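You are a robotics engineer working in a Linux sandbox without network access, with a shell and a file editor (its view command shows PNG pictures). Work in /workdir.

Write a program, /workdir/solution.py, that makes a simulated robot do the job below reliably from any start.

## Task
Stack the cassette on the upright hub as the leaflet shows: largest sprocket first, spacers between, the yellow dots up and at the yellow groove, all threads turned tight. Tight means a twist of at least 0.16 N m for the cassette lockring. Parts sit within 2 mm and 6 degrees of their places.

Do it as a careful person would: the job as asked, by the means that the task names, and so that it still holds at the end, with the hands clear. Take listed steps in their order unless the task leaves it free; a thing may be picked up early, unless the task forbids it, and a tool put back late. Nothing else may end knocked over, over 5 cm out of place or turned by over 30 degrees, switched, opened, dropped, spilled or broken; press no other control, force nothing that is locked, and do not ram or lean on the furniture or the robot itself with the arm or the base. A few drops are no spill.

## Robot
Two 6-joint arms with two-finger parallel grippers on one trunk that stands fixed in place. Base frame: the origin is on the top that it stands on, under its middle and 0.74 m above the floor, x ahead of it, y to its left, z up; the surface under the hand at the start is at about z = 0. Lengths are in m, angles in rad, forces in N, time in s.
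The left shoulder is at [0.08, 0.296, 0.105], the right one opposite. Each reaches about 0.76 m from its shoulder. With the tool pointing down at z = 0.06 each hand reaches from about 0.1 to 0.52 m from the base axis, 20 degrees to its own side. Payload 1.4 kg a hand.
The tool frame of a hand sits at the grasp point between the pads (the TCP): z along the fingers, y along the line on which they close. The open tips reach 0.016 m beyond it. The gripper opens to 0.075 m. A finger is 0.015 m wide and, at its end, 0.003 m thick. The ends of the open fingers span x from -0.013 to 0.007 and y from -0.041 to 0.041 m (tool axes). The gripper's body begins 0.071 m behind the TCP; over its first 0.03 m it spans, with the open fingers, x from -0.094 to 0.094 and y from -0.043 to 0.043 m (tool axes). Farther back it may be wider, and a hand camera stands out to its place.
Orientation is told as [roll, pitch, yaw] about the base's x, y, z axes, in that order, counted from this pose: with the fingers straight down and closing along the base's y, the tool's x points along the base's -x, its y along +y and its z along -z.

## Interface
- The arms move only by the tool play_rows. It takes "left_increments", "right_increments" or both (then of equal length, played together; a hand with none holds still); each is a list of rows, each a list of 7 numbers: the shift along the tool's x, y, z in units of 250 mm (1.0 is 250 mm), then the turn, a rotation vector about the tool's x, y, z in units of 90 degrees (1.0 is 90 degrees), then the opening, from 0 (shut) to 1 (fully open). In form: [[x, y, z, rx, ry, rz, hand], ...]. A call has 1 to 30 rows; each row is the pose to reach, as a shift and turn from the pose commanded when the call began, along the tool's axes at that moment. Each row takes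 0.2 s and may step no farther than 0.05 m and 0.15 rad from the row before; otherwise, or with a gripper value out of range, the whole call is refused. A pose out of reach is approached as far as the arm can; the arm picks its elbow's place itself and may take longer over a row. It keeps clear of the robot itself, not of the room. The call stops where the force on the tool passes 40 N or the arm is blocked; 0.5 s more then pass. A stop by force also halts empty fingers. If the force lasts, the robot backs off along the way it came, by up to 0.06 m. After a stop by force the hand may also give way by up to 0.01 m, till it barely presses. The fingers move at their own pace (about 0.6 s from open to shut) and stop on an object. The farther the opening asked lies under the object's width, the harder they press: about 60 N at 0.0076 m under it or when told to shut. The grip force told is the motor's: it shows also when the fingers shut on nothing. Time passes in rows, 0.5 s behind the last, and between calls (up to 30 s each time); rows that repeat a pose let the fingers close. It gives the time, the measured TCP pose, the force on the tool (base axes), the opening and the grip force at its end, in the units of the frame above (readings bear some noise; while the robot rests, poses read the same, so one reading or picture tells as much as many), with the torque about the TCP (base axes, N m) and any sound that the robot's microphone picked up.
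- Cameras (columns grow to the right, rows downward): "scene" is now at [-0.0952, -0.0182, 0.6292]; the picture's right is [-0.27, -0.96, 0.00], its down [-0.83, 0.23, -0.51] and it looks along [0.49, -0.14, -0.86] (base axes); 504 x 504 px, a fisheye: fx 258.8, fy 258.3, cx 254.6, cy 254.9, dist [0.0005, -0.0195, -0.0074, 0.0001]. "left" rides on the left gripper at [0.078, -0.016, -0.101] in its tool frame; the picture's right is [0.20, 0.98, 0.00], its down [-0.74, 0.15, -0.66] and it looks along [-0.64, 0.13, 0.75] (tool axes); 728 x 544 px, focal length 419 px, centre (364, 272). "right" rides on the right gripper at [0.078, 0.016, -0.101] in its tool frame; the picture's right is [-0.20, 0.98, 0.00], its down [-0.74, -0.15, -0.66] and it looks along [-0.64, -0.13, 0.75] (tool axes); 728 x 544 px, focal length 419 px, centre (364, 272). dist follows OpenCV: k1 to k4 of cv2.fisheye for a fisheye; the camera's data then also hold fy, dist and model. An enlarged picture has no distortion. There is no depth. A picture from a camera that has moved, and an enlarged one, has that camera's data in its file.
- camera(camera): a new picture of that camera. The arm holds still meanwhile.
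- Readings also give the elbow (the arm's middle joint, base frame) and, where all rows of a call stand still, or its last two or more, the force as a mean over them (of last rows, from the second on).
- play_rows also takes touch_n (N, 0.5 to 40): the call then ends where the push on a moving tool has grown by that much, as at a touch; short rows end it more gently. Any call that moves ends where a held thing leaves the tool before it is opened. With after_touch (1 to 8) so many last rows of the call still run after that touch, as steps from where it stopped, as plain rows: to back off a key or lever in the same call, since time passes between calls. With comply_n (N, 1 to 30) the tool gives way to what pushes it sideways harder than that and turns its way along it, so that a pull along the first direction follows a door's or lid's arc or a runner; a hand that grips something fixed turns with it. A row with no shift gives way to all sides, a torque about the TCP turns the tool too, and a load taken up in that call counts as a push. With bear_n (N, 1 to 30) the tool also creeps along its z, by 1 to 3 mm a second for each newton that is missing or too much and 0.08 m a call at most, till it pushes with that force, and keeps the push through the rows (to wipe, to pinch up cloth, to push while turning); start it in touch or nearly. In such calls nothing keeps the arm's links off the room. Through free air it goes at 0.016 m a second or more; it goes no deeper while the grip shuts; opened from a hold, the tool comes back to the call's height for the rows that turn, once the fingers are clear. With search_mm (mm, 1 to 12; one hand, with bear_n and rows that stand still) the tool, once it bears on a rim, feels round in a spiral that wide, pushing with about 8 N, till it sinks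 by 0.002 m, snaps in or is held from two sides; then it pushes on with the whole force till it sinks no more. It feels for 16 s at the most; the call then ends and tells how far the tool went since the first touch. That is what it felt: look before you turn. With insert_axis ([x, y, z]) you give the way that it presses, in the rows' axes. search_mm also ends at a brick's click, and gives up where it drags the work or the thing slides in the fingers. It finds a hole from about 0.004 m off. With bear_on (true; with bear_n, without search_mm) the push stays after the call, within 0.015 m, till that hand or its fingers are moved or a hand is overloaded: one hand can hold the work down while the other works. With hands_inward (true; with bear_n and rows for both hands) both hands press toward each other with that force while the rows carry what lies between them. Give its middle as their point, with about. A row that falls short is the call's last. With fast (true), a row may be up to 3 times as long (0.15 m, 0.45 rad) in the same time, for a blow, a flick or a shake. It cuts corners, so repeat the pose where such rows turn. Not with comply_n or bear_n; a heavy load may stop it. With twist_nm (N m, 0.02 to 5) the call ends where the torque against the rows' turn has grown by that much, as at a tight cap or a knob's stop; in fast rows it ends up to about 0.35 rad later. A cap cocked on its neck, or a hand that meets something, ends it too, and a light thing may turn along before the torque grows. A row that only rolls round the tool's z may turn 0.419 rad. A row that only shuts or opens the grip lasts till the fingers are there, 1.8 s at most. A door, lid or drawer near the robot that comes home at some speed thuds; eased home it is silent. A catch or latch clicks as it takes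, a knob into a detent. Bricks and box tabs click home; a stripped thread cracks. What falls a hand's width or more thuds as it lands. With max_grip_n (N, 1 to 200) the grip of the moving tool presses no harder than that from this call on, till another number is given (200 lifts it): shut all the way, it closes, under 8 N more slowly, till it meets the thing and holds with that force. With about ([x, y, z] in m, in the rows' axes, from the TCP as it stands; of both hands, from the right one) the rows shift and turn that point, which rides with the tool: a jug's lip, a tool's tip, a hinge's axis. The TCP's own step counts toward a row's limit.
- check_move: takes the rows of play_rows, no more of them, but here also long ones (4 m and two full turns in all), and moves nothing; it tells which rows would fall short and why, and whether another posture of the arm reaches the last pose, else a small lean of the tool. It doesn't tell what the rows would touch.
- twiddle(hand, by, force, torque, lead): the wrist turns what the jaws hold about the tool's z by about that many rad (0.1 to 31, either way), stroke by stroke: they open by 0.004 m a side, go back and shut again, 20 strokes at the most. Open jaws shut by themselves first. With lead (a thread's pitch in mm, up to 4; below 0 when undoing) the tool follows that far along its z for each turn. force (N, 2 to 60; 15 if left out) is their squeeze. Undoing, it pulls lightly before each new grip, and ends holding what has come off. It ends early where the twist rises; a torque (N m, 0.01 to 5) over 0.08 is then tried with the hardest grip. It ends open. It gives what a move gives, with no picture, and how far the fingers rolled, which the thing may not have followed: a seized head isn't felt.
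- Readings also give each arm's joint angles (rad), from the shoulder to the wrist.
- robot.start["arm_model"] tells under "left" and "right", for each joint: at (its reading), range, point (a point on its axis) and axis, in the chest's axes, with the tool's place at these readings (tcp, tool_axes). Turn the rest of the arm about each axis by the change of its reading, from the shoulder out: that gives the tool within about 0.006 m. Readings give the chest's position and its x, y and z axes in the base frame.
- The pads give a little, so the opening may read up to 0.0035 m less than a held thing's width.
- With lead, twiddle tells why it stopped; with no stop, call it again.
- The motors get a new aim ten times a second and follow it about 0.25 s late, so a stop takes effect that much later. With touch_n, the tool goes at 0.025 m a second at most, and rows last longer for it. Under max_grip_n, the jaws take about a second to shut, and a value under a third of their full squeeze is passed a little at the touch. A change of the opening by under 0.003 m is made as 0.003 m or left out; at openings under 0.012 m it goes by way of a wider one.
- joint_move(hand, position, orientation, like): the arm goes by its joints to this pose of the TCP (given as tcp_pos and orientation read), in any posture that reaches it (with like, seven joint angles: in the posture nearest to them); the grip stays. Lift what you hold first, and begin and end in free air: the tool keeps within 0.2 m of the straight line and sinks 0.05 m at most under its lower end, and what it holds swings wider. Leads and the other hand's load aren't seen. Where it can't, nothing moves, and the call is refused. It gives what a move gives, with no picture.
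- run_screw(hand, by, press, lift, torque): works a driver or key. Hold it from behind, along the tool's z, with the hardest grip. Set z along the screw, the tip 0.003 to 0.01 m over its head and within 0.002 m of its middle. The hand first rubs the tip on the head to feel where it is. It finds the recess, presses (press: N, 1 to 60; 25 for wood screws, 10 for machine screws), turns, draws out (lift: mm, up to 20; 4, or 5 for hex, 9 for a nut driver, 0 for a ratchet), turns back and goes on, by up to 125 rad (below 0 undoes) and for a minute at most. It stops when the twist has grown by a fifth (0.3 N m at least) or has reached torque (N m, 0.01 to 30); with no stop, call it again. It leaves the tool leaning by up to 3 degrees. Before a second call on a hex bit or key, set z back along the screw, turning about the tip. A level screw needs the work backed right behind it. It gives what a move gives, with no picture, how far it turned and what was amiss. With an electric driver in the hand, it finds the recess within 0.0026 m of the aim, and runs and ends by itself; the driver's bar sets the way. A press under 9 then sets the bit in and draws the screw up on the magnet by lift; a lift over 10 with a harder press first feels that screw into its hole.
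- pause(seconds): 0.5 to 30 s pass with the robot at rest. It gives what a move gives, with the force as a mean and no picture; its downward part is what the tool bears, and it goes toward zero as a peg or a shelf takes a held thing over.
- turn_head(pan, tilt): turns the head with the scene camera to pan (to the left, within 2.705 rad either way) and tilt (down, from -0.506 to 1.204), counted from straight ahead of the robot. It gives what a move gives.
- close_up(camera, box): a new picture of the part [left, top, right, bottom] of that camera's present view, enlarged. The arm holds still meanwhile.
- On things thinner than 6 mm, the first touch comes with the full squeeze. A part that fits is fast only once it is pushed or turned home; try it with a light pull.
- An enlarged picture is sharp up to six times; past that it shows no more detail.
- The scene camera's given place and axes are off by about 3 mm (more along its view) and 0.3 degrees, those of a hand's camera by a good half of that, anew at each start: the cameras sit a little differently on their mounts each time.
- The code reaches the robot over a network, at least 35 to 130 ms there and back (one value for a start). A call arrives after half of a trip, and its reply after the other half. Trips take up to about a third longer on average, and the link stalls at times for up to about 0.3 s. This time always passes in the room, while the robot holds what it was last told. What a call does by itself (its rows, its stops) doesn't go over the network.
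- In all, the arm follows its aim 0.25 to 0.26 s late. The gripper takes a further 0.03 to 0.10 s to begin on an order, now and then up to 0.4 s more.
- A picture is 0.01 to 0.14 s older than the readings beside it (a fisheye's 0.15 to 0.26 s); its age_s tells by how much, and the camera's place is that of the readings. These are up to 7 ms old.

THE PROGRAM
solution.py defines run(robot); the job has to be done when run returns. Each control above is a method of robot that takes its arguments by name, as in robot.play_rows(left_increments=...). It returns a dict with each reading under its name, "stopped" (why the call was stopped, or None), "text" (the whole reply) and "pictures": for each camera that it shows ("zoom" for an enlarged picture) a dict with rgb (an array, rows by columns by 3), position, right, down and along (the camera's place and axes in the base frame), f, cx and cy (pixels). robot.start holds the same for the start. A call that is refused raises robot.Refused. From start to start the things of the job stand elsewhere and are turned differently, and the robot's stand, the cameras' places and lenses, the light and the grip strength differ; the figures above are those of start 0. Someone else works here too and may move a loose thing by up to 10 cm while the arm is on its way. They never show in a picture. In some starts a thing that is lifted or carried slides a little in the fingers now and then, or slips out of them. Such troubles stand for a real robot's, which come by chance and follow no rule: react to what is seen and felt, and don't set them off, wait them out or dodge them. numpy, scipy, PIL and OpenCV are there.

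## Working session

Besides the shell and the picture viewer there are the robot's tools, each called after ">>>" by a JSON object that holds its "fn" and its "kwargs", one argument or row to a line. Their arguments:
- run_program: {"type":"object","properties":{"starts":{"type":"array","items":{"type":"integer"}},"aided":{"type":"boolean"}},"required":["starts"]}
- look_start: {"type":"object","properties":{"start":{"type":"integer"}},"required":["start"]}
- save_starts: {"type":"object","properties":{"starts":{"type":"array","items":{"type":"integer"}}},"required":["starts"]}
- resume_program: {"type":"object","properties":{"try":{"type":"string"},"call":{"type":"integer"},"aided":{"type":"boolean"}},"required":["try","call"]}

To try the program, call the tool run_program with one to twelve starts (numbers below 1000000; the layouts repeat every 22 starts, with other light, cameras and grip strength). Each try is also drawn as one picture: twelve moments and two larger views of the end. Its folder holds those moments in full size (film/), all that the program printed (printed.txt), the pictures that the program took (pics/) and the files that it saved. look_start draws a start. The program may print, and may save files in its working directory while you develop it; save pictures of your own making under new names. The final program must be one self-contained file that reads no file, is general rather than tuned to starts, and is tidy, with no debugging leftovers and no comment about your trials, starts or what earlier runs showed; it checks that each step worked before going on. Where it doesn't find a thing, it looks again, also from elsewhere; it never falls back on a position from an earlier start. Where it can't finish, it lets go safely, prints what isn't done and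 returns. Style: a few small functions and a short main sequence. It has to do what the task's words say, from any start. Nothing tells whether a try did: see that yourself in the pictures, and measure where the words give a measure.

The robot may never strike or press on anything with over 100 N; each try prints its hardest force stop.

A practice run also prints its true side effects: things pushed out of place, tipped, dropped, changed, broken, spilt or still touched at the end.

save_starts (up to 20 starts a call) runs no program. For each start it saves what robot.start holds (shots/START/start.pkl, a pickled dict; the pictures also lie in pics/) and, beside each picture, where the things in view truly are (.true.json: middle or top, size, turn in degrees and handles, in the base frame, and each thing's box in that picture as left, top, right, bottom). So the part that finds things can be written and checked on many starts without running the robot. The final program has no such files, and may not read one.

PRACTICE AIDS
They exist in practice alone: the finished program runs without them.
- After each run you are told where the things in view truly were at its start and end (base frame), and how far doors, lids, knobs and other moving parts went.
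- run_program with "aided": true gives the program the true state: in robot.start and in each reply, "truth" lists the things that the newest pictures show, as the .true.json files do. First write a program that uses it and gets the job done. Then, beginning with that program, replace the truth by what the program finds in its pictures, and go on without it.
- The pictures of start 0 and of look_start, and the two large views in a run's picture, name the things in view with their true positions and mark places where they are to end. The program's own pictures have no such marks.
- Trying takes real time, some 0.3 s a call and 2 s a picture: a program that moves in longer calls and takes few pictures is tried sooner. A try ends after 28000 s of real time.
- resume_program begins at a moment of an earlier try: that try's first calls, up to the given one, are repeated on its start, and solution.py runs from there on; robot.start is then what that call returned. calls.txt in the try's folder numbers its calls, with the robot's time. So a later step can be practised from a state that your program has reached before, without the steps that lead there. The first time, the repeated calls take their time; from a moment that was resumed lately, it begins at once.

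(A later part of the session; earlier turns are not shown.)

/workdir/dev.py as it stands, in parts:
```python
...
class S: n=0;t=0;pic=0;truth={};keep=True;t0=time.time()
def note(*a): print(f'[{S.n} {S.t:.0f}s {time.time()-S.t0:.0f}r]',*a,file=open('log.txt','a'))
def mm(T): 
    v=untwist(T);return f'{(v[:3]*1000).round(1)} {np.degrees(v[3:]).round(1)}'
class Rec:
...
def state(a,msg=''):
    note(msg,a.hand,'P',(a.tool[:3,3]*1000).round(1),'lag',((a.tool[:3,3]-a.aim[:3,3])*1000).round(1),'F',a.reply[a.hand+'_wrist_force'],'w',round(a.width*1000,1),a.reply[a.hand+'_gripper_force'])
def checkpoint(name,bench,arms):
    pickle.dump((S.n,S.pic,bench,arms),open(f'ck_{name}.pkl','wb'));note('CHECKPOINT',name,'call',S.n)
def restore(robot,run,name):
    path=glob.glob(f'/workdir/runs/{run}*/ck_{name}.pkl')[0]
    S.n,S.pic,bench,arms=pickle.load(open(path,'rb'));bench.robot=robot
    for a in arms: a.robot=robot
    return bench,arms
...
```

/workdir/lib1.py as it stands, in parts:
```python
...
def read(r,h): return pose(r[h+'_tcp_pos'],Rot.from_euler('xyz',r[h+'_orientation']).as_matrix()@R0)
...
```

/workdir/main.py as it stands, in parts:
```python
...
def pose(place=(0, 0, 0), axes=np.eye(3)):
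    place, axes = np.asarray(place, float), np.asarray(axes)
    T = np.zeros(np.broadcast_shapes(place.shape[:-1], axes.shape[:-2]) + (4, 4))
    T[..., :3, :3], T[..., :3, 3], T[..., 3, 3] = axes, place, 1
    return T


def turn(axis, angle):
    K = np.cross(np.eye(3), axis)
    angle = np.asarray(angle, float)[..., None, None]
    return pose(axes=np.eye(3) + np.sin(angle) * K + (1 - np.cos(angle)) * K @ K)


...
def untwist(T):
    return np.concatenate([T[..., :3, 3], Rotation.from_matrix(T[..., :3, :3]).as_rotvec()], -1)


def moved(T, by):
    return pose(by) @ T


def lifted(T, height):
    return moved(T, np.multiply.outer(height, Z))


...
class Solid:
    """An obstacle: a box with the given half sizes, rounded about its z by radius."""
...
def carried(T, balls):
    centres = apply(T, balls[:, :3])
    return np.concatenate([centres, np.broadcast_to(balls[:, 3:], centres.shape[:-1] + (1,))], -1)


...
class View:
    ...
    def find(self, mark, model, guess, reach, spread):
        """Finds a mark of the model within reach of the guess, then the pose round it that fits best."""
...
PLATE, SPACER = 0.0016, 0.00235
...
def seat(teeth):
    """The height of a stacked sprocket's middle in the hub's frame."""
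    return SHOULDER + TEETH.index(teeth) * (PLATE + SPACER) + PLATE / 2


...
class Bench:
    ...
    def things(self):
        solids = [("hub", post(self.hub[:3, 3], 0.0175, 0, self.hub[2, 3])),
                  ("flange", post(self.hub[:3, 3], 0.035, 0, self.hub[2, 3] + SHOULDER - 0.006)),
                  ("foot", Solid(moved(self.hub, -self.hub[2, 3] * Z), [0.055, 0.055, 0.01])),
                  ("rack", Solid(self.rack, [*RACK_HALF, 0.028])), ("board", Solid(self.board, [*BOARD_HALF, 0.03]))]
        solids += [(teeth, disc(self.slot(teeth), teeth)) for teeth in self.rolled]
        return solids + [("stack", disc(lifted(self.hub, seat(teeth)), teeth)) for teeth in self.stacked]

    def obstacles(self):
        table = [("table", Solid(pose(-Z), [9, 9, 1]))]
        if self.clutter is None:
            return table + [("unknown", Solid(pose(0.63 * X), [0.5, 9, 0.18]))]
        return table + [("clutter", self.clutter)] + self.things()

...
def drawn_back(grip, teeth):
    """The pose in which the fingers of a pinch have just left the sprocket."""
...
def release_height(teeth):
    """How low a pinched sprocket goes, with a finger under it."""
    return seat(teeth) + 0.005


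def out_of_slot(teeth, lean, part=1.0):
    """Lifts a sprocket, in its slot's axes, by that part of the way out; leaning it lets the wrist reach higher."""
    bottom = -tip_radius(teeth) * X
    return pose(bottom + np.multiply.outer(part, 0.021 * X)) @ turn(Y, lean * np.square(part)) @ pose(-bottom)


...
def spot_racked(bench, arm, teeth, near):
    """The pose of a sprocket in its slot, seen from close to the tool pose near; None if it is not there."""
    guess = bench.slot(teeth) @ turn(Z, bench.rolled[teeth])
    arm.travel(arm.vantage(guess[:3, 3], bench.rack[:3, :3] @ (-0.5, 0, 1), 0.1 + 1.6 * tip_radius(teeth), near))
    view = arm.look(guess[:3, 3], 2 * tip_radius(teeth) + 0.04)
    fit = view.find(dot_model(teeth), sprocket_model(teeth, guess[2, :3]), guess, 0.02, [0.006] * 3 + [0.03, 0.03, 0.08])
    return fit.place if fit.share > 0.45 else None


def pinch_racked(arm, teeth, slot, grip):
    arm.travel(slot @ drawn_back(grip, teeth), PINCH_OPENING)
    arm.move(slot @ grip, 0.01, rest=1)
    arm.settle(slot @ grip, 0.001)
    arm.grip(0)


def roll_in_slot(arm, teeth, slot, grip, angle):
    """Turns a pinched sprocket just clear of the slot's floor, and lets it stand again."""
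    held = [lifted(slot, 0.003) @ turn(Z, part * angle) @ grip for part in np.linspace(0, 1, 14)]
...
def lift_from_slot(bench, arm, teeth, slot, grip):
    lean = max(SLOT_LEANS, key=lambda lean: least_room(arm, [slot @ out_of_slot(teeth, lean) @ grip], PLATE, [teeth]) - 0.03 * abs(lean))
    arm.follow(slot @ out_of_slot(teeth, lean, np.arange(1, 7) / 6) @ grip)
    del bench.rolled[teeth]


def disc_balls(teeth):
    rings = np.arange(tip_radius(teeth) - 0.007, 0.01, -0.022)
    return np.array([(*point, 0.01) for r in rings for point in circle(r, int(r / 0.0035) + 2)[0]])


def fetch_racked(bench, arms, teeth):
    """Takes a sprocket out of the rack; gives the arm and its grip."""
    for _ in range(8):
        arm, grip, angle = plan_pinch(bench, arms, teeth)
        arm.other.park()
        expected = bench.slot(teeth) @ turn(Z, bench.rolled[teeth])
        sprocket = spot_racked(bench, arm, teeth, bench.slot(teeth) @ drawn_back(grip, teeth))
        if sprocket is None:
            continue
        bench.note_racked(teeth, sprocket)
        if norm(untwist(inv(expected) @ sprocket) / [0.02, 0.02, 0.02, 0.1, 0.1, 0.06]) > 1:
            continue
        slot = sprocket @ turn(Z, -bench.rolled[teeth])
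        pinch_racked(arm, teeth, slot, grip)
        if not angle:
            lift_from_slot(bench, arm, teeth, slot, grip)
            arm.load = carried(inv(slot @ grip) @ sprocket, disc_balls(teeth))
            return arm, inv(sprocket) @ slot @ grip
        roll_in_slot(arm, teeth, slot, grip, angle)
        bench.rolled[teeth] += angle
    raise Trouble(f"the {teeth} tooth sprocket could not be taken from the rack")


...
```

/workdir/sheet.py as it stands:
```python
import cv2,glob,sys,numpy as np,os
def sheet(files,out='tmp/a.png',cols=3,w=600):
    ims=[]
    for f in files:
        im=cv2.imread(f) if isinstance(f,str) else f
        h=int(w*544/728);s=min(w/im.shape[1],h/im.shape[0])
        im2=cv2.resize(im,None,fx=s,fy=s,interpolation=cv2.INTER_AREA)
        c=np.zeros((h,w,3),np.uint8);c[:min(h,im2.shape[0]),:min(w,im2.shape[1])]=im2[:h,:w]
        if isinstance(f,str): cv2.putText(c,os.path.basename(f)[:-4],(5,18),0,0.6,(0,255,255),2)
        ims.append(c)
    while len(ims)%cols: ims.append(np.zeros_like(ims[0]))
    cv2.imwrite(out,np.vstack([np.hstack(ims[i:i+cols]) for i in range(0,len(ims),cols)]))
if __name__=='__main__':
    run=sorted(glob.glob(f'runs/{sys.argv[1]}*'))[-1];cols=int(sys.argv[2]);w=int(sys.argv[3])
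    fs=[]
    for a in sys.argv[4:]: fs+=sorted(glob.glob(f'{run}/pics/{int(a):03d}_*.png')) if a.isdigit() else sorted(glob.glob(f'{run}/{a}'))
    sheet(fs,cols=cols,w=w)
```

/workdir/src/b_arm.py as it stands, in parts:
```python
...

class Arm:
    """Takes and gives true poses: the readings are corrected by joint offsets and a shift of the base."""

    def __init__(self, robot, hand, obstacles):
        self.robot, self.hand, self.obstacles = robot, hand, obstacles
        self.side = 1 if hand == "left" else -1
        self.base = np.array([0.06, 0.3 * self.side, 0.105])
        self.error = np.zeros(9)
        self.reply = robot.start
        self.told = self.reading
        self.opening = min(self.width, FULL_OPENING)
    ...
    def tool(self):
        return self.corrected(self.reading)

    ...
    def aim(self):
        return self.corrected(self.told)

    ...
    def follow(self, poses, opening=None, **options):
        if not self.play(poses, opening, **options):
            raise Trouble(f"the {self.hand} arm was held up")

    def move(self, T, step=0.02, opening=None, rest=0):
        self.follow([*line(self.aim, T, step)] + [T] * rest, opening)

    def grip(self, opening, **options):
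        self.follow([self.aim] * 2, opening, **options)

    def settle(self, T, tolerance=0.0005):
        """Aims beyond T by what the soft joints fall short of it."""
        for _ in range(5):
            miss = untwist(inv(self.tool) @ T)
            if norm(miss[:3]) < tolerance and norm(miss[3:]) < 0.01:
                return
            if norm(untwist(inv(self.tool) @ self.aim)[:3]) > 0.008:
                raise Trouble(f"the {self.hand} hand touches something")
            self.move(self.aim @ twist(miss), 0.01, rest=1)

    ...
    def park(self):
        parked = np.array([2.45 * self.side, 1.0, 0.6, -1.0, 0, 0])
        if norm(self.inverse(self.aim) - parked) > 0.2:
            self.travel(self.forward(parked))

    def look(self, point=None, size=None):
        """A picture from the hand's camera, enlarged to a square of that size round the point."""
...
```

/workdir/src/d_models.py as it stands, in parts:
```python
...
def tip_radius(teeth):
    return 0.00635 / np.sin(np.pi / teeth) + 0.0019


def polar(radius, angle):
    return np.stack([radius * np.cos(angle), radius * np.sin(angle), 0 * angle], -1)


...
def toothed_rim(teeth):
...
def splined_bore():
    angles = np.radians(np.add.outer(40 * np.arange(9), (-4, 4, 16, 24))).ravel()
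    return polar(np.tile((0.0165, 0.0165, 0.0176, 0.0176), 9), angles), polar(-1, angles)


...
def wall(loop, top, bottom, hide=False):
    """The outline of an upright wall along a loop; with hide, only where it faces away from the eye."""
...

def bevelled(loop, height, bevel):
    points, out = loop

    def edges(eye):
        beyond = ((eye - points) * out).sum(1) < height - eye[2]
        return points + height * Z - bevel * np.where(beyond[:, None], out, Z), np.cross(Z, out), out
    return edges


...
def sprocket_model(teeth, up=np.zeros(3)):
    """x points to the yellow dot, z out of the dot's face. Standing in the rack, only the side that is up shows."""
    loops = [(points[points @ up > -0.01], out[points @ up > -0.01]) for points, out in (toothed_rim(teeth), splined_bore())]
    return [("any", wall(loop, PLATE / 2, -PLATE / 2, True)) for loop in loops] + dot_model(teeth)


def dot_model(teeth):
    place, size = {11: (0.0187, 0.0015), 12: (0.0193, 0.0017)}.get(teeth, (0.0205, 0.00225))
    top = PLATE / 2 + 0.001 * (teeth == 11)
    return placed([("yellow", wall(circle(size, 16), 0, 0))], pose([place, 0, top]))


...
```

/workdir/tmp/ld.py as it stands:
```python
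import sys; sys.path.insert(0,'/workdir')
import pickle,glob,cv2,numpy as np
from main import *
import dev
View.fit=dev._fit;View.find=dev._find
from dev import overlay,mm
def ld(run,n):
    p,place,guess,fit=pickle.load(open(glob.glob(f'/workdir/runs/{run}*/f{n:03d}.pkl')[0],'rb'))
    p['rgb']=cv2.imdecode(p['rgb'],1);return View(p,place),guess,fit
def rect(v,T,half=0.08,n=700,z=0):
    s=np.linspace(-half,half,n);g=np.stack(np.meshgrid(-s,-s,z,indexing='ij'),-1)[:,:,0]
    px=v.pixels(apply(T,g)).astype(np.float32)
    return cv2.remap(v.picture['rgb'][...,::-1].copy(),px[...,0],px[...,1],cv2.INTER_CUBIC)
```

View /workdir/tmp/a.png

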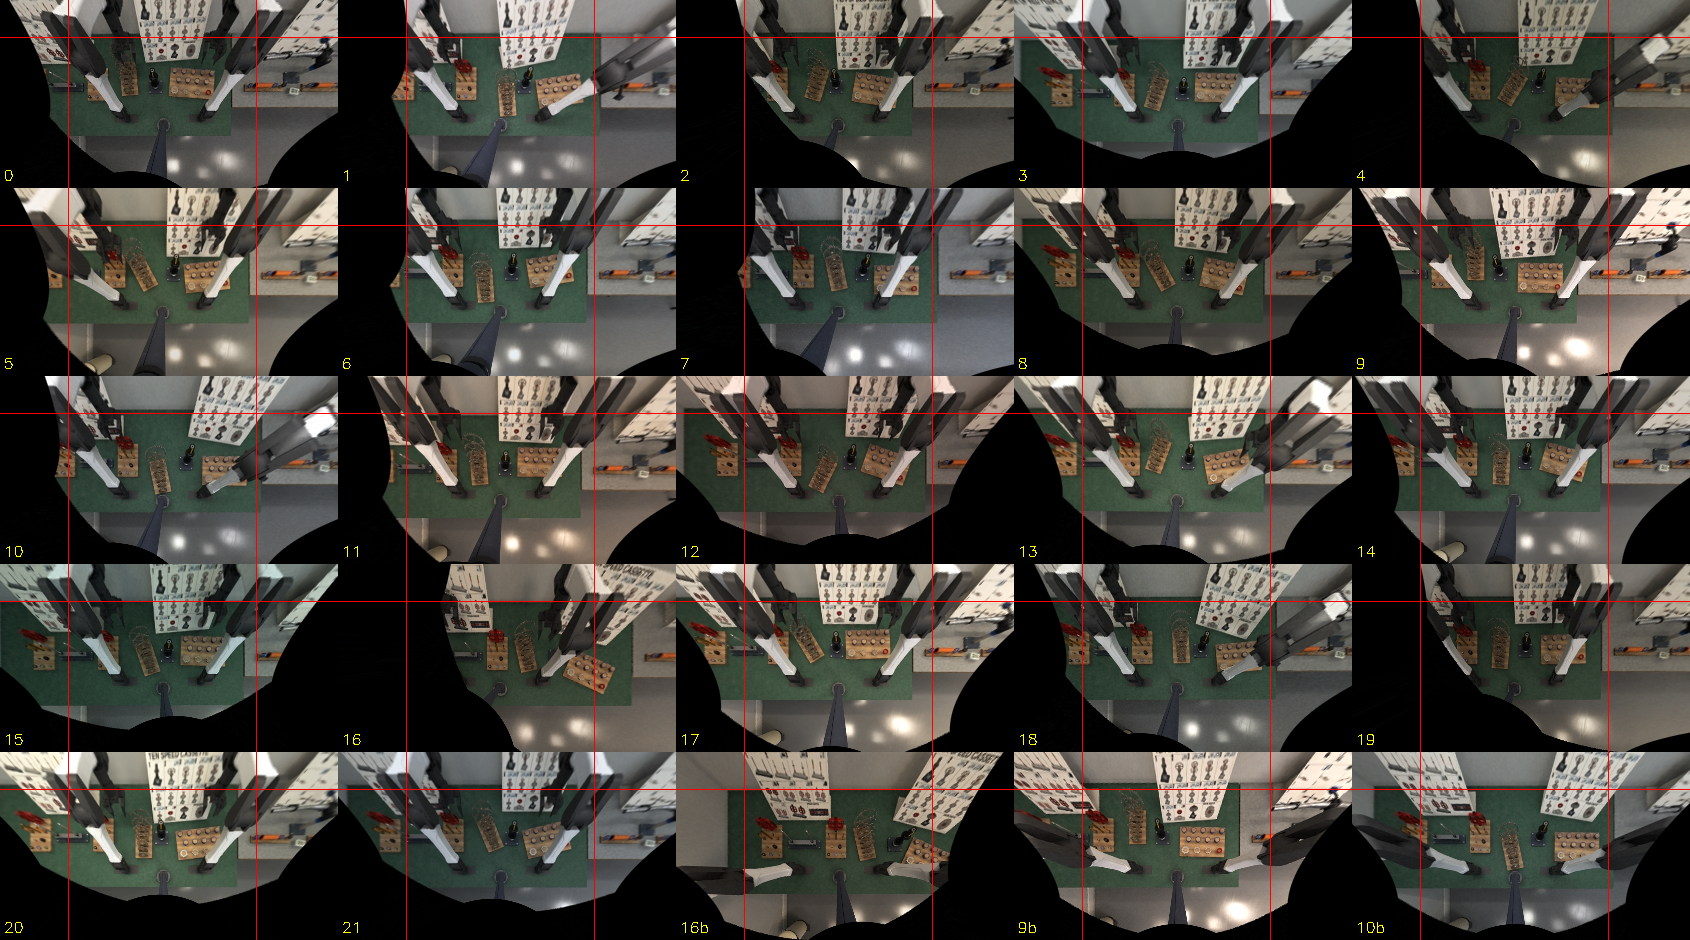

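```bash
cd /workdir && cat > tmp/r1.py <<'EOF'
import sys,time; sys.path.insert(0,'/workdir/tmp')
from ld import *
def wall2(loop,top,bottom):
    points,out=loop
    def edges(eye):
        facing=((eye-points)*out).sum(1)>0
        near,far=(top,bottom) if eye[2]>top else (bottom,top)
        p=np.r_[points+near*Z,(points+far*Z)[facing]];o=np.r_[out,out[facing]]
        return p,np.cross(Z,o),o
    return edges
def m(t,up,kind):
    loops=[(p[p@up>-0.01],o[p@up>-0.01]) for p,o in (toothed_rim(t),splined_bore())]
    if kind==0: return [('any',wall(l,PLATE/2,-PLATE/2,True)) for l in loops]+dot_model(t)
    if kind==1: return [('any',wall(l,PLATE/2,-PLATE/2)) for l in loops]+dot_model(t)
    return [('any',wall2(l,PLATE/2,-PLATE/2)) for l in loops]+dot_model(t)
for run,n,t in (('025_start0',8,36),('025_start0',9,21),('025_start0',13,36),('025_start0',14,21),('026_start0',11,36),('026_start0',12,36),('026_start0',13,36)):
  v,g,f=ld(run,n);g=g.reshape(-1,4,4);g=g[len(g)//2]
  for kind,up in ((0,0*X),(1,0*X),(1,X),(2,X)):
    rs=[v.find(dot_model(t),m(t,up,kind),g,0.02,[0.006] * 3 + [0.03, 0.03, 0.06]) for k in range(5)]
    r=max(rs,key=lambda r:r.share);print(n,kind,up[0],[round(x.share,2).item() for x in rs],mm(inv(g)@r.place))
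EOF
python3 tmp/r1.py
```

```text
8 0 0.0 [0.55, 0.54, 0.55, 0.55, 0.36] [-4.4 10.2 -5. ] [ 0.5  2.6 -0.3]
8 1 0.0 [0.6, 0.6, 0.6, 0.6, 0.6] [-4.3 10.2 -4.8] [ 0.5  2.3 -0.3]
8 1 1.0 [0.48, 0.7, 0.48, 0.48, 0.7] [-4.  10.2 -4.8] [ 0.5  2.1 -0.3]
8 2 1.0 [0.72, 0.72, 0.72, 0.72, 0.72] [-4.2 10.2 -4.8] [ 0.5  2.2 -0.4]
9 0 0.0 [0.66, 0.66, 0.66, 0.67, 0.65] [-4.1  6.9 -1.8] [ 0.3  1.8 -0.5]
9 1 0.0 [0.62, 0.62, 0.62, 0.62, 0.61] [-5.3  7.  -2.1] [ 0.3  1.7 -0.5]
9 1 1.0 [0.7, 0.7, 0.7, 0.7, 0.7] [-5.2  6.9 -2.1] [ 0.2  1.5 -0.5]
9 2 1.0 [0.6, 0.6, 0.61, 0.6, 0.6] [-4.9  6.8 -2. ] [ 0.4  1.6 -0.5]
13 0 0.0 [0.42, 0.41, 0.42, 0.28, 0.42] [ 4.   9.9 -4.7] [ 1.5  1.4 -0.7]
13 1 0.0 [0.46, 0.46, 0.46, 0.46, 0.46] [ 3.5  9.9 -4.9] [ 1.4  1.  -0.7]
13 1 1.0 [0.54, 0.42, 0.54, 0.55, 0.54] [ 3.6 10.  -5. ] [ 1.4  0.8 -0.7]
13 2 1.0 [0.57, 0.57, 0.57, 0.57, 0.57] [ 3.8  9.9 -4.9] [ 1.4  0.7 -0.8]
14 0 0.0 [0.62, 0.62, 0.62, 0.62, 0.61] [ 4.5  6.7 -6. ] [ 1.3  0.1 -0.7]
14 1 0.0 [0.55, 0.55, 0.55, 0.55, 0.55] [ 4.2  6.7 -6. ] [ 1.4 -0.2 -0.6]
14 1 1.0 [0.65, 0.66, 0.65, 0.66, 0.65] [ 4.2  6.7 -6.2] [ 1.2 -0.5 -0.6]
14 2 1.0 [0.63, 0.64, 0.64, 0.63, 0.63] [ 4.6  6.6 -5.4] [ 1.2 -0.1 -0.6]
11 0 0.0 [0.38, 0.35, 0.39, 0.36, 0.38] [ 1.5 11.  -5.1] [-1.1 -1.6 -1.3]
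11 1 0.0 [0.56, 0.57, 0.57, 0.56, 0.57] [-2.3 10.8 -5.9] [ 0.8  1.3 -0. ]
11 1 1.0 [0.75, 0.75, 0.75, 0.74, 0.76] [-2.2 10.8 -5.9] [ 0.9  1.3 -0.1]
11 2 1.0 [0.77, 0.76, 0.77, 0.77, 0.76] [-1.9 10.8 -5.6] [ 0.9  1.3 -0. ]
12 0 0.0 [0.38, 0.34, 0.51, 0.52, 0.51] [-2.6 10.8 -5.6] [1.  2.2 0. ]
12 1 0.0 [0.66, 0.66, 0.66, 0.67, 0.66] [-2.7 10.8 -5.6] [ 0.8  1.4 -0.1]
12 1 1.0 [0.82, 0.82, 0.82, 0.82, 0.82] [-2.6 10.9 -5.6] [ 0.9  1.3 -0.1]
12 2 1.0 [0.79, 0.79, 0.78, 0.79, 0.79] [-2.3 10.8 -5.3] [ 0.9  1.4 -0.1]
13 0 0.0 [0.37, 0.44, 0.38, 0.34, 0.38] [-0.4  9.5 -4.5] [ 1.4  2.3 -0.5]
13 1 0.0 [0.6, 0.6, 0.6, 0.59, 0.6] [-2.   9.5 -5.6] [ 0.6  1.3 -0.2]
13 1 1.0 [0.71, 0.71, 0.72, 0.71, 0.71] [-2.   9.5 -5.6] [ 0.6  1.2 -0.2]
13 2 1.0 [0.74, 0.74, 0.74, 0.74, 0.74] [-1.9  9.5 -5.3] [ 0.7  1.3 -0.2]
```

```bash
cd /workdir && python3 - <<'EOF'
p='src/d_models.py';s=open(p).read()
s=s.replace('''def bevelled(''','''def plate(loop, half):
    """The edges of a plate's face, and those of its other face where they show."""
    points, out = loop

    def edges(eye):
        facing, face = ((eye - points) * out).sum(1) > 0, np.sign(eye[2]) * half * Z
        normals = np.r_[out, out[facing]]
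        return np.r_[points + face, points[facing] - face], np.cross(Z, normals), normals
    return edges


def bevelled(''')
s=s.replace('[("any", wall(loop, PLATE / 2, -PLATE / 2, True)) for loop in loops] + dot_model','[("any", plate(loop, PLATE / 2)) for loop in loops] + dot_model')
open(p,'w').write(s)
p='src/f_bench.py';s=open(p).read()
s=s.replace('''        table = [("table", Solid(pose(-Z), [9, 9, 1]))]
        if self.clutter is None:
            return table + [("unknown", Solid(pose(0.63 * X), [0.5, 9, 0.18]))]
        return table + [("clutter", self.clutter)] + self.things()''','''        room = [("room", Solid(pose(place), [9, 9, 9])) for place in (-9 * Z, 9.7 * X, 9.82 * Y)]
        if self.clutter is None:
            return room + [("unknown", Solid(pose(0.63 * X), [0.5, 9, 0.18]))]
        return room + [("clutter", self.clutter)] + self.things()''')
open(p,'w').write(s)
p='src/b_arm.py';s=open(p).read()
s=s.replace("parked = np.array([2.45 * self.side, 1.0, 0.6, -1.0, 0, 0])","parked = np.array(PARKED[self.hand])")
s=s.replace("\n\nclass Arm:",'\nPARKED = {"left": (1.8, -0.3, 1.5, 0.5, 0, 0), "right": (-2.45, 1.0, 0.6, -1.0, 0, 0)}\n\n\nclass Arm:',1).replace("0.01]\n\nPARKED","0.01]\nPARKED")
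s=s.replace('''    def settle(self, T''','''    def relax(self):
        """Aims at where the tool is, so that it stops pushing."""
        self.follow([self.tool])

    def settle(self, T''')
open(p,'w').write(s)
p='src/h_rack.py';s=open(p).read()
s=s.replace("fit.share > 0.45","fit.share > 0.52")
s=s.replace('''    arm.grip(0)

''','''    arm.grip(0)
    arm.relax()
    return arm.tool @ inv(grip)

''')
s=s.replace("        pinch_racked(arm, teeth, slot, grip)\n        if not angle:\n            lift_from_slot(bench, arm, teeth, slot, grip)\n            arm.load = carried(inv(slot @ grip) @ sprocket, disc_balls(teeth))\n            return arm, inv(sprocket) @ slot @ grip",
"        slot = pinch_racked(arm, teeth, slot, grip)\n        if not angle:\n            lift_from_slot(bench, arm, teeth, slot, grip)\n            grip = inv(sprocket) @ sprocket @ turn(Z, -rolled) @ grip\n            arm.load = carried(inv(grip), disc_balls(teeth))\n            return arm, grip")
s=s.replace("inv(sprocket) @ sprocket @ turn(Z, -rolled)","turn(Z, -rolled)").replace("        slot = sprocket @ turn(Z, -bench.rolled[teeth])\n        slot = pinch_racked(arm, teeth, slot, grip)","        rolled = bench.rolled[teeth]\n        slot = pinch_racked(arm, teeth, sprocket @ turn(Z, -rolled), grip)")
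s=s.replace('''    arm.follow(slot @ out_of_slot(teeth, lean, np.arange(1, 7) / 6) @ grip)
''','''    arm.follow(slot @ out_of_slot(teeth, lean, np.arange(1, 7) / 6) @ grip)
    arm.settle(slot @ out_of_slot(teeth, lean) @ grip, 0.002)
''')
open(p,'w').write(s)
p='dev.py';s=open(p).read()
s+='''
_play=Arm.play
def play(self,poses,*a,**k):
    r=_play(self,poses,*a,**k)
    if S.verbose: state(self,'   '+inspect.stack()[2].function+'/'+inspect.stack()[3].function)
    return r
Arm.play=play;S.verbose=False
'''
s=s.replace("'lag',((a.tool[:3,3]-a.aim[:3,3])*1000).round(1),","'lag',((a.tool[:3,3]-a.aim[:3,3])*1000).round(1),np.degrees(untwist(a.tool@inv(a.aim))[3:]).round(1),")
open(p,'w').write(s)
EOF
python3 build.py; sed -i 's/^    t=36/    t=36;S.verbose=True/' solution.py; sed -n '/^def fetch_racked/,/^def check/p' main.py
```

```text
def fetch_racked(bench, arms, teeth):
    """Takes a sprocket out of the rack; gives the arm and its grip."""
    for _ in range(8):
        arm, grip, angle = plan_pinch(bench, arms, teeth)
        arm.other.park()
        expected = bench.slot(teeth) @ turn(Z, bench.rolled[teeth])
        sprocket = spot_racked(bench, arm, teeth, bench.slot(teeth) @ drawn_back(grip, teeth))
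        if sprocket is None:
            continue
        bench.note_racked(teeth, sprocket)
        if norm(untwist(inv(expected) @ sprocket) / [0.02, 0.02, 0.02, 0.1, 0.1, 0.06]) > 1:
            continue
        rolled = bench.rolled[teeth]
        slot = pinch_racked(arm, teeth, sprocket @ turn(Z, -rolled), grip)
        if not angle:
            lift_from_slot(bench, arm, teeth, slot, grip)
            grip = turn(Z, -rolled) @ grip
            arm.load = carried(inv(grip), disc_balls(teeth))
            return arm, grip
        roll_in_slot(arm, teeth, slot, grip, angle)
        bench.rolled[teeth] += angle
    raise Trouble(f"the {teeth} tooth sprocket could not be taken from the rack")


def check_pinch(bench, arm, teeth, grip):
```

>>> {"fn": "run_program", "kwargs": {
  "starts": [0,16]
}}

```text
start 0: the program ran to its end; ended at 105 s after 40 calls; force stops 0; side effects: cs cog is still touched; picture: runs/027_start0/film.png
truly, at the start (base frame, m): thirty six tooth sprocket middle [0.486, 0.287, 0.086], turned 95.0 degrees; thirty two tooth sprocket middle [0.448, 0.283, 0.078], turned 95.0 degrees; sprocket spacer middle [0.42, -0.158, 0.027], turned -95.0 degrees; twenty eight tooth sprocket middle [0.41, 0.28, 0.07], turned 95.0 degrees; sprocket spacer middle [0.414, -0.229, 0.027], turned -95.0 degrees; twenty four tooth sprocket middle [0.372, 0.277, 0.062], turned 95.0 degrees; sprocket spacer middle [0.408, -0.301, 0.027], turned -95.0 degrees; twenty one tooth sprocket middle [0.333, 0.274, 0.056], turned 95.0 degrees; sprocket spacer middle [0.402, -0.373, 0.027], turned -95.0 degrees; eighteen tooth sprocket middle [0.295, 0.27, 0.05], turned 95.0 degrees; sixteen tooth sprocket middle [0.257, 0.267, 0.046], turned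 95.0 degrees; fourteen tooth sprocket middle [0.273, -0.086, 0.025], turned -95.0 degrees; sprocket spacer middle [0.341, -0.26, 0.027], turned -95.0 degrees; twelve tooth sprocket middle [0.266, -0.175, 0.025], turned -95.0 degrees; sprocket spacer middle [0.335, -0.331, 0.027], turned -95.0 degrees; eleven tooth sprocket middle [0.259, -0.26, 0.026], turned -95.0 degrees
truly, at the end (base frame, m): thirty six tooth sprocket middle [0.312, 0.067, 0.178], turned -90.0 degrees; thirty two tooth sprocket middle [0.448, 0.283, 0.078], turned 95.0 degrees; twenty eight tooth sprocket middle [0.41, 0.28, 0.07], turned 95.0 degrees; twenty four tooth sprocket middle [0.372, 0.277, 0.062], turned 95.0 degrees; twenty one tooth sprocket middle [0.333, 0.274, 0.057], turned 95.0 degrees; eighteen tooth sprocket middle [0.295, 0.27, 0.051], turned 95.0 degrees; fourteen tooth sprocket middle [0.273, -0.086, 0.025], turned -95.0 degrees; twelve tooth sprocket middle [0.266, -0.175, 0.025], turned -95.0 degrees; eleven tooth sprocket middle [0.259, -0.26, 0.026], turned -95.0 degrees; cassette lockring middle [0.252, -0.345, 0.025], turned -95.0 degrees; sprocket board middle [0.371, 0.277, 0.014], turned -85.0 degrees; cassette leaflet middle [0.617, -0.059, 0.133], turned -86.0 degrees; spacer board middle [0.334, -0.223, 0.015], turned -95.0 degrees; right pedal board middle [0.33, 0.525, 0.021], turned -90.0 degrees; red pedal body middle [0.425, 0.525, 0.06], turned -90.0 degrees

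start 16: the program ran to its end; ended at 121 s after 45 calls; force stops 0; side effects: cs cog is still touched; picture: runs/027_start16/film.png
truly, at the start (base frame, m): thirty six tooth sprocket middle [0.382, -0.173, 0.086], turned 102.0 degrees; thirty two tooth sprocket middle [0.345, -0.181, 0.078], turned 102.0 degrees; twenty eight tooth sprocket middle [0.307, -0.189, 0.07], turned 102.0 degrees; twenty four tooth sprocket middle [0.27, -0.197, 0.062], turned 102.0 degrees; twenty one tooth sprocket middle [0.232, -0.206, 0.056], turned 102.0 degrees; eighteen tooth sprocket middle [0.195, -0.214, 0.05], turned 102.0 degrees; sixteen tooth sprocket middle [0.158, -0.222, 0.046], turned 102.0 degrees; fourteen tooth sprocket middle [0.129, -0.539, 0.025], turned -115.0 degrees; twelve tooth sprocket middle [0.091, -0.621, 0.025], turned -115.0 degrees; cassette lockring middle [0.02, -0.775, 0.025], turned -115.0 degrees; pedal leaflet middle [0.549, 0.275, 0.133], turned -90.0 degrees; sprocket board middle [0.269, -0.197, 0.014], turned -78.0 degrees; red pedal body middle [0.375, 0.525, 0.06], turned -90.0 degrees; amber reflector middle [0.3, 0.077, 0.039], turned -90.0 degrees; left pedal board middle [0.28, 0.525, 0.021], turned -90.0 degrees; red pedal body middle [0.375, 0.025, 0.06], turned -90.0 degrees
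truly, at the end (base frame, m): thirty six tooth sprocket middle [0.261, -0.431, 0.179], turned -90.0 degrees; sprocket spacer middle [0.272, -0.592, 0.027], turned -115.0 degrees; thirty two tooth sprocket middle [0.345, -0.181, 0.078], turned 102.0 degrees; sprocket spacer middle [0.241, -0.657, 0.027], turned -115.0 degrees; twenty eight tooth sprocket middle [0.308, -0.189, 0.07], turned 102.0 degrees; twenty four tooth sprocket middle [0.27, -0.197, 0.062], turned 102.0 degrees; twenty one tooth sprocket middle [0.232, -0.206, 0.057], turned 102.0 degrees; eighteen tooth sprocket middle [0.195, -0.214, 0.051], turned 102.0 degrees; sprocket spacer middle [0.193, -0.595, 0.027], turned -115.0 degrees; sixteen tooth sprocket middle [0.158, -0.222, 0.047], turned 102.0 degrees; eleven tooth sprocket middle [0.055, -0.698, 0.026], turned -115.0 degrees; cassette lockring middle [0.02, -0.775, 0.025], turned -115.0 degrees; spacer board middle [0.139, -0.689, 0.015], turned -115.0 degrees; cassette leaflet middle [0.491, -0.65, 0.133], turned -105.0 degrees; sprocket board middle [0.269, -0.197, 0.014], turned -78.0 degrees
```

```bash
cd /workdir && sed -n '/CHECKPOINT cal/,$p' runs/027_start0/log.txt; sed -n '/CHECKPOINT cal/,$p' runs/027_start16/log.txt; grep -o '"name": "cassette leaflet[^}]*' shots/0/pics/000_scene.true.json; grep -o '"name": "cassette leaflet[^}]*' shots/16/pics/000_scene.true.json
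```

```text
[26 74s 48r] CHECKPOINT cal call 26
[26 74s 48r] plan 36 left from 10 tip -80 side 1 turn 0 rolled 0.0 0.2
[27 81s 52r]    travel/spot_racked left P [419.6 270.7 209.1] lag [-1.4 -0.5  0.6] [ 0.3 -0.2 -0.1] F [-0.3, -0.2, 0.1] w 75.1 0.1
[28 81s 53r] f011 spot_racked share 0.79 off [-1.5  3.8 -5.5] [-0.8  1.3  0. ] at [479.5 283.4  85. ]
[29 84s 55r]    travel/pinch_racked left P [488.5 172.4 123.3] lag [-0.9  0.5  2.4] [-0.3 -0.2  0.1] F [-2.4, -0.3, -1.5] w 20.4 0.0
[30 86s 55r]    move/pinch_racked left P [484.6 225.2 108.9] lag [-0.2 -1.3 -2.4] [-0.1  0.7  0.1] F [2.3, -0.2, 0.8] w 20.4 0.1
[31 87s 57r]    move/settle left P [484.7 226.3 111.3] lag [-0.2 -1.5 -2.4] [-0.2  0.6  0.2] F [-0.8, -0.2, -1.1] w 20.4 0.0
[32 89s 58r]    grip/pinch_racked left P [484.  226.7 111.5] lag [-0.9 -1.1 -2.2] [-0.1  0.5  0.2] F [0.3, -0.1, -0.4] w 1.1 59.8
[33 90s 59r]    relax/pinch_racked left P [483.8 226.4 111.3] lag [-0.2 -0.3 -0.2] [ 0.   0.1 -0. ] F [-0.1, 0.5, 1.6] w 1.1 59.9
[33 90s 59r] pinch_racked left P [483.8 226.4 111.3] lag [-0.2 -0.3 -0.2] [ 0.   0.1 -0. ] F [-0.1, 0.5, 1.6] w 1.1 59.9
[34 91s 62r]    lift_from_slot/g left P [471.8 226.2 127.5] lag [-0.4  0.8 -4.3] [ 0.   0.5 -0. ] F [5.4, -0.5, 0.4] w 1.1 59.8
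[35 92s 63r]    move/settle left P [471.5 226.  130.8] lag [-1.   1.4 -5.4] [ 0.   0.8 -0.1] F [-2.8, 1.1, -2.5] w 1.1 59.4
[35 92s 63r] lift_from_slot left P [471.5 226.  130.8] lag [-1.   1.4 -5.4] [ 0.   0.8 -0.1] F [-2.8, 1.1, -2.5] w 1.1 59.4
[35 92s 63r] lifted left P [471.5 226.  130.8] lag [-1.   1.4 -5.4] [ 0.   0.8 -0.1] F [-2.8, 1.1, -2.5] w 1.1 59.4
[37 102s 72r]    travel/run left P [278.5 115.4 175.9] lag [ 0.8 -0.3 -1. ] [1.1 0.3 0. ] F [0.2, 0.4, -0.7] w 1.1 59.9
[38 103s 73r]    move/settle left P [277.7 115.5 176.1] lag [ 0.8 -0.5 -1.9] [ 1.   0.2 -0. ] F [0.6, 0.0, -1.2] w 1.1 60.2
[39 104s 74r]    move/settle left P [277.4 116.  176.9] lag [ 0.5 -0.1 -2. ] [ 0.8  0.1 -0. ] F [1.0, -1.3, -0.7] w 1.1 59.7
[39 104s 74r] hover left P [277.4 116.  176.9] lag [ 0.5 -0.1 -2. ] [ 0.8  0.1 -0. ] F [1.0, -1.3, -0.7] w 1.1 59.7
[40 104s 75r] f012 check_pinch share 0.56 off [-7.  -2.5 -5.1] [-0.2  0.5  0.5] at [310.6  61.4 172.1]
[40 104s 75r] grip change [-2.5 -1.5  0. ] [-0.2  0.5  0.5]
[40 104s 75r] CHECKPOINT hover call 40
[27 72s 47r] CHECKPOINT cal call 27
[27 72s 47r] plan 36 right from -5 tip 85 side 1 turn 0 rolled 0.0 0.2
[29 85s 54r]    travel/park left P [-33.9 668.4 431.7] lag [-2.4  1.3 -0.5] [-0.1  0.2  0.1] F [-0.9, 0.0, -0.4] w 75.0 0.1
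[31 98s 60r]    travel/spot_racked right P [ 324.3 -148.1  203.5] lag [ 1.2 -0.8 -0.2] [ 0.3  0.1 -0.2] F [0.5, 1.0, 0.1] w 75.0 0.1
[32 98s 61r] f011 spot_racked share 0.68 off [-1.7  4.6  0.4] [ 0.7  0.8 -1.4] at [ 379.3 -172.6   84.8]
[33 101s 63r]    travel/pinch_racked right P [359.5 -82.  113.6] lag [-0.7  0.6  4.8] [-0.2 -0.4  0.3] F [-0.5, -1.7, -0.3] w 19.6 0.1
[34 103s 64r]    move/pinch_racked right P [ 367.3 -114.6  105.8] lag [ 0.2  0.1 -0.2] [-0.4  0.  -0.1] F [1.1, 0.6, 0.2] w 19.6 0.0
[35 104s 66r]    grip/pinch_racked right P [ 365.6 -115.   105.2] lag [-1.5 -0.2 -0.8] [-0.4  0.4 -0.1] F [0.5, 0.8, 1.1] w 1.2 50.1
[36 105s 67r]    relax/pinch_racked right P [ 364.8 -115.1  105. ] lag [-0.8 -0.1 -0.2] [-0.1  0.2  0. ] F [-0.2, -0.8, -1.1] w 1.2 50.4
[36 105s 67r] pinch_racked right P [ 364.8 -115.1  105. ] lag [-0.8 -0.1 -0.2] [-0.1  0.2  0. ] F [-0.2, -0.8, -1.1] w 1.2 50.4
[37 107s 70r]    lift_from_slot/g right P [ 366.4 -114.6  124.4] lag [ 1.1  0.2 -1.6] [ 0.1 -0.1 -0. ] F [0.8, 0.6, -0.6] w 1.2 50.2
[37 107s 70r] lift_from_slot right P [ 366.4 -114.6  124.4] lag [ 1.1  0.2 -1.6] [ 0.1 -0.1 -0. ] F [0.8, 0.6, -0.6] w 1.2 50.2
[37 107s 70r] lifted right P [ 366.4 -114.6  124.4] lag [ 1.1  0.2 -1.6] [ 0.1 -0.1 -0. ] F [0.8, 0.6, -0.6] w 1.2 50.2
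[39 116s 80r]    travel/run right P [ 241.9 -499.3  176.9] lag [-1.2  0.4 -0.2] [-1.1 -0.   0.3] F [0.8, 0.7, 0.4] w 1.2 49.9
[40 117s 81r]    move/settle right P [ 242.9 -499.3  173.2] lag [-1.4  0.8 -4. ] [ 1.1 -0.1  0.2] F [0.1, -0.5, 0.3] w 1.2 50.0
[41 118s 81r]    move/settle right P [ 243.5 -500.1  178.6] lag [-1.   0.3 -2.5] [-0.2  0.1 -0.1] F [-0.4, -0.8, -0.7] w 1.2 50.4
[42 119s 82r]    move/settle right P [ 243.6 -499.4  178.7] lag [-0.6  0.6 -0.8] [-0.4 -0.2  0. ] F [0.3, 1.0, -0.8] w 1.2 50.3
[43 120s 83r]    move/settle right P [ 243.5 -501.1  176.3] lag [-0.2 -0.9 -1.5] [-0.3 -0.2  0.2] F [-0.5, 0.2, -0.4] w 1.2 50.1
[44 121s 84r]    move/settle right P [ 243.  -499.2  178. ] lag [-0.3 -0.4 -0.5] [-0.5 -0.1  0.2] F [-0.2, -0.9, -1.8] w 1.2 50.3
[44 121s 84r] hover right P [ 243.  -499.2  178. ] lag [-0.3 -0.4 -0.5] [-0.5 -0.1  0.2] F [-0.2, -0.9, -1.8] w 1.2 50.3
[45 121s 85r] f012 check_pinch share 0.5 off [ 1.7 -7.   4.1] [ 0.5  1.4 -0.1] at [ 261.1 -432.6  181.9]
[45 121s 85r] grip change [-1.5 -3.3  0. ] [ 0.5  1.4 -0.1]
[45 121s 85r] CHECKPOINT hover call 45
```

```bash
cd /workdir && cat > solution.py <<'EOF'
import sys; sys.path.insert(0,'/workdir')
from dev import *
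START=16 if abs(0)<1 else 0
def run(robot):
    st=0 if robot.start['left_gripper_width']<0.01 else 16
    robot=Rec(robot);bench,arms=restore(robot,f'027_start{st}','hover');arm,grip=bench.arm,bench.grip;t=36
    def where(m): note(m,'part',mm(inv(bench.hub)@arm.tool@inv(grip)),'aim',mm(inv(bench.hub)@arm.aim@inv(grip)),'F',arm.reply[arm.hand+'_wrist_force'])
    def see(m):
        guess=arm.tool@inv(grip);view=bench.look(guess[:3,3],2*tip_radius(t)+0.03);model=sprocket_model(t)
        fit=view.find(model,model,guess,0.012,[0.002]*3+[0.03,0.03,0.02]);sight=fit.place[:3,3]-view.place[:3,3]
        note(m,'seen',mm(inv(bench.hub)@moved(fit.place,sight/sight[2]*(guess[2,3]-fit.place[2,3]))),'raw',mm(inv(bench.hub)@fit.place))
    arm.settle(lifted(bench.hub,0.006)@grip,0.001);where('settled');see('h')
    base=arm.aim@inv(grip)@pose(-0.006*Z)
    arm.move(base@pose(-0.007*Z)@grip,0.002,rest=1);where('pressed');see('p')
    for r in (0.001,0.002,0.003,0.004):
        a=np.arange(1,25)/24*2*np.pi
        arm.follow(base@pose(polar(r,a)-0.007*Z)@turn(Z,0.035*np.sin(4*a))@grip);where(f'r{r}')
        if (inv(bench.hub)@arm.tool@inv(grip))[2,3]<-0.0045: break
    else: see('fail');return
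    see('in')
    for z in (-0.015,-0.023,release_height(t)):
        p=(inv(bench.hub)@arm.tool@inv(grip))[:2,3]
        arm.move(base@pose([*p,z])@grip,0.002,rest=1);where(f'z{z}')
    bench.grip=grip;checkpoint('low',bench,arms)
    T=arm.aim
    arm.follow([lifted(T,0.002),lifted(T,0.004),lifted(T,0.004)],0.012);where('open')
    arm.move(arm.aim@inv(grip)@drawn_back(grip,t),0.005)
    grip=inv(lifted(bench.hub,seat(t)))@arm.tool;see('end')
EOF
```

```text
(no output)
```

>>> {"fn": "resume_program", "kwargs": {
  "try": "027_start0",
  "call": 40
}}

```text
start 0: the program ran to its end; ended at 140 s after 18 calls; force stops 0; side effects: none; picture: runs/028_start0/film.png
truly, at the start (base frame, m): thirty six tooth sprocket middle [0.486, 0.287, 0.086], turned 95.0 degrees; thirty two tooth sprocket middle [0.448, 0.283, 0.078], turned 95.0 degrees; sprocket spacer middle [0.42, -0.158, 0.027], turned -95.0 degrees; twenty eight tooth sprocket middle [0.41, 0.28, 0.07], turned 95.0 degrees; sprocket spacer middle [0.414, -0.229, 0.027], turned -95.0 degrees; twenty four tooth sprocket middle [0.372, 0.277, 0.062], turned 95.0 degrees; sprocket spacer middle [0.408, -0.301, 0.027], turned -95.0 degrees; twenty one tooth sprocket middle [0.333, 0.274, 0.056], turned 95.0 degrees; sprocket spacer middle [0.402, -0.373, 0.027], turned -95.0 degrees; eighteen tooth sprocket middle [0.295, 0.27, 0.05], turned 95.0 degrees; sixteen tooth sprocket middle [0.257, 0.267, 0.046], turned 95.0 degrees; fourteen tooth sprocket middle [0.273, -0.086, 0.025], turned -95.0 degrees; sprocket spacer middle [0.341, -0.26, 0.027], turned -95.0 degrees; twelve tooth sprocket middle [0.266, -0.175, 0.025], turned -95.0 degrees; sprocket spacer middle [0.335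, -0.331, 0.027], turned -95.0 degrees; eleven tooth sprocket middle [0.259, -0.26, 0.026], turned -95.0 degrees
truly, at the end (base frame, m): thirty six tooth sprocket middle [0.31, 0.065, 0.132], turned -90.0 degrees; thirty two tooth sprocket middle [0.448, 0.283, 0.078], turned 95.0 degrees; twenty eight tooth sprocket middle [0.41, 0.28, 0.07], turned 95.0 degrees; twenty four tooth sprocket middle [0.372, 0.277, 0.062], turned 95.0 degrees; twenty one tooth sprocket middle [0.333, 0.274, 0.057], turned 95.0 degrees; eighteen tooth sprocket middle [0.295, 0.27, 0.051], turned 95.0 degrees; sixteen tooth sprocket middle [0.257, 0.267, 0.047], turned 95.0 degrees; fourteen tooth sprocket middle [0.273, -0.086, 0.025], turned -95.0 degrees; twelve tooth sprocket middle [0.266, -0.175, 0.025], turned -95.0 degrees; eleven tooth sprocket middle [0.259, -0.26, 0.026], turned -95.0 degrees; cassette lockring middle [0.252, -0.345, 0.025], turned -95.0 degrees; sprocket board middle [0.371, 0.277, 0.014], turned -85.0 degrees; right pedal board middle [0.33, 0.525, 0.021], turned -90.0 degrees; red pedal body middle [0.425, 0.525, 0.06], turned -90.0 degrees; cassette leaflet middle [0.617, -0.059, 0.133], turned -86.0 degrees; spacer board middle [0.334, -0.223, 0.015], turned -95.0 degrees
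```

```bash
cd /workdir && cat runs/028_start0/log.txt | grep -v ' f0'; python3 sheet.py 028 4 480 'f*.jpg'
```

```text
[45 110s 60r] settled part [-0.2  0.6  6.4] [ 0.  -0.3  0.1] aim [-0.1  0.7  8.1] [0.7 0.  0.1] F [-0.8, 0.3, 1.1]
[46 110s 61r] h seen [1.  1.4 6.4] [-0.3 -0.3 -0.1] raw [-4.   0.4  0.5] [-0.3 -0.3 -0.1]
[47 113s 63r] pressed part [-0.2  0.9  0.1] [2.1 0.3 0.3] aim [-0.1  0.8 -4.9] [0.7 0.  0.1] F [-1.0, 2.9, 3.4]
[48 113s 64r] p seen [-0.6  1.1  0.1] [2.6 0.5 0.1] raw [-4.3  0.4 -4.3] [2.6 0.5 0.1]
[49 119s 70r] r0.001 part [ 0.9  0.7 -0.2] [ 2.2  0.5 -0.1] aim [ 0.9  0.8 -4.9] [0.7 0.  0.1] F [-0.5, 0.4, 3.2]
[50 124s 76r] r0.002 part [1.2 0.2 0.1] [2.4 0.3 0.3] aim [ 1.9  0.8 -4.9] [0.7 0.  0.1] F [1.0, 1.1, 0.2]
[51 130s 82r] r0.003 part [ 1.4 -0.6 -8.2] [-0.3 -0.3 -0.2] aim [ 2.9  0.8 -4.9] [0.7 0.  0.1] F [1.8, 1.5, -1.2]
[52 130s 83r] in seen [-0.1 -0.2 -8.2] [-0.8 -0.2  0.7] raw [ -4.9  -1.2 -14. ] [-0.8 -0.2  0.7]
[53 132s 85r] z-0.015 part [ 0.8  0.4 -9.6] [1.7 0.3 0.1] aim [  1.3   0.3 -12.9] [0.7 0.  0.1] F [0.2, 1.6, 1.4]
[54 134s 87r] z-0.023 part [  0.3   0.6 -11. ] [3.9 1.  0.3] aim [  0.8   1.4 -20.9] [0.7 0.  0.1] F [0.0, 2.3, 3.5]
[55 136s 89r] z-0.0318 part [ -0.    1.2 -12. ] [6.8 1.7 0.5] aim [  0.2   1.7 -29.7] [0.7 0.  0.1] F [-0.7, 4.4, 6.5]
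[55 136s 89r] CHECKPOINT low call 55
[56 137s 91r] open part [ -0.1   0.8 -26.8] [ 0.6 -0.1  0.5] aim [  0.2   1.7 -25.7] [0.7 0.  0.1] F [1.0, -0.1, -0.6]
[58 140s 94r] end seen [-14.1  -2.3 -36.8] [0.2 0.5 0.1] raw [ -7.4  -0.9 -28.6] [0.2 0.5 0.1]
```

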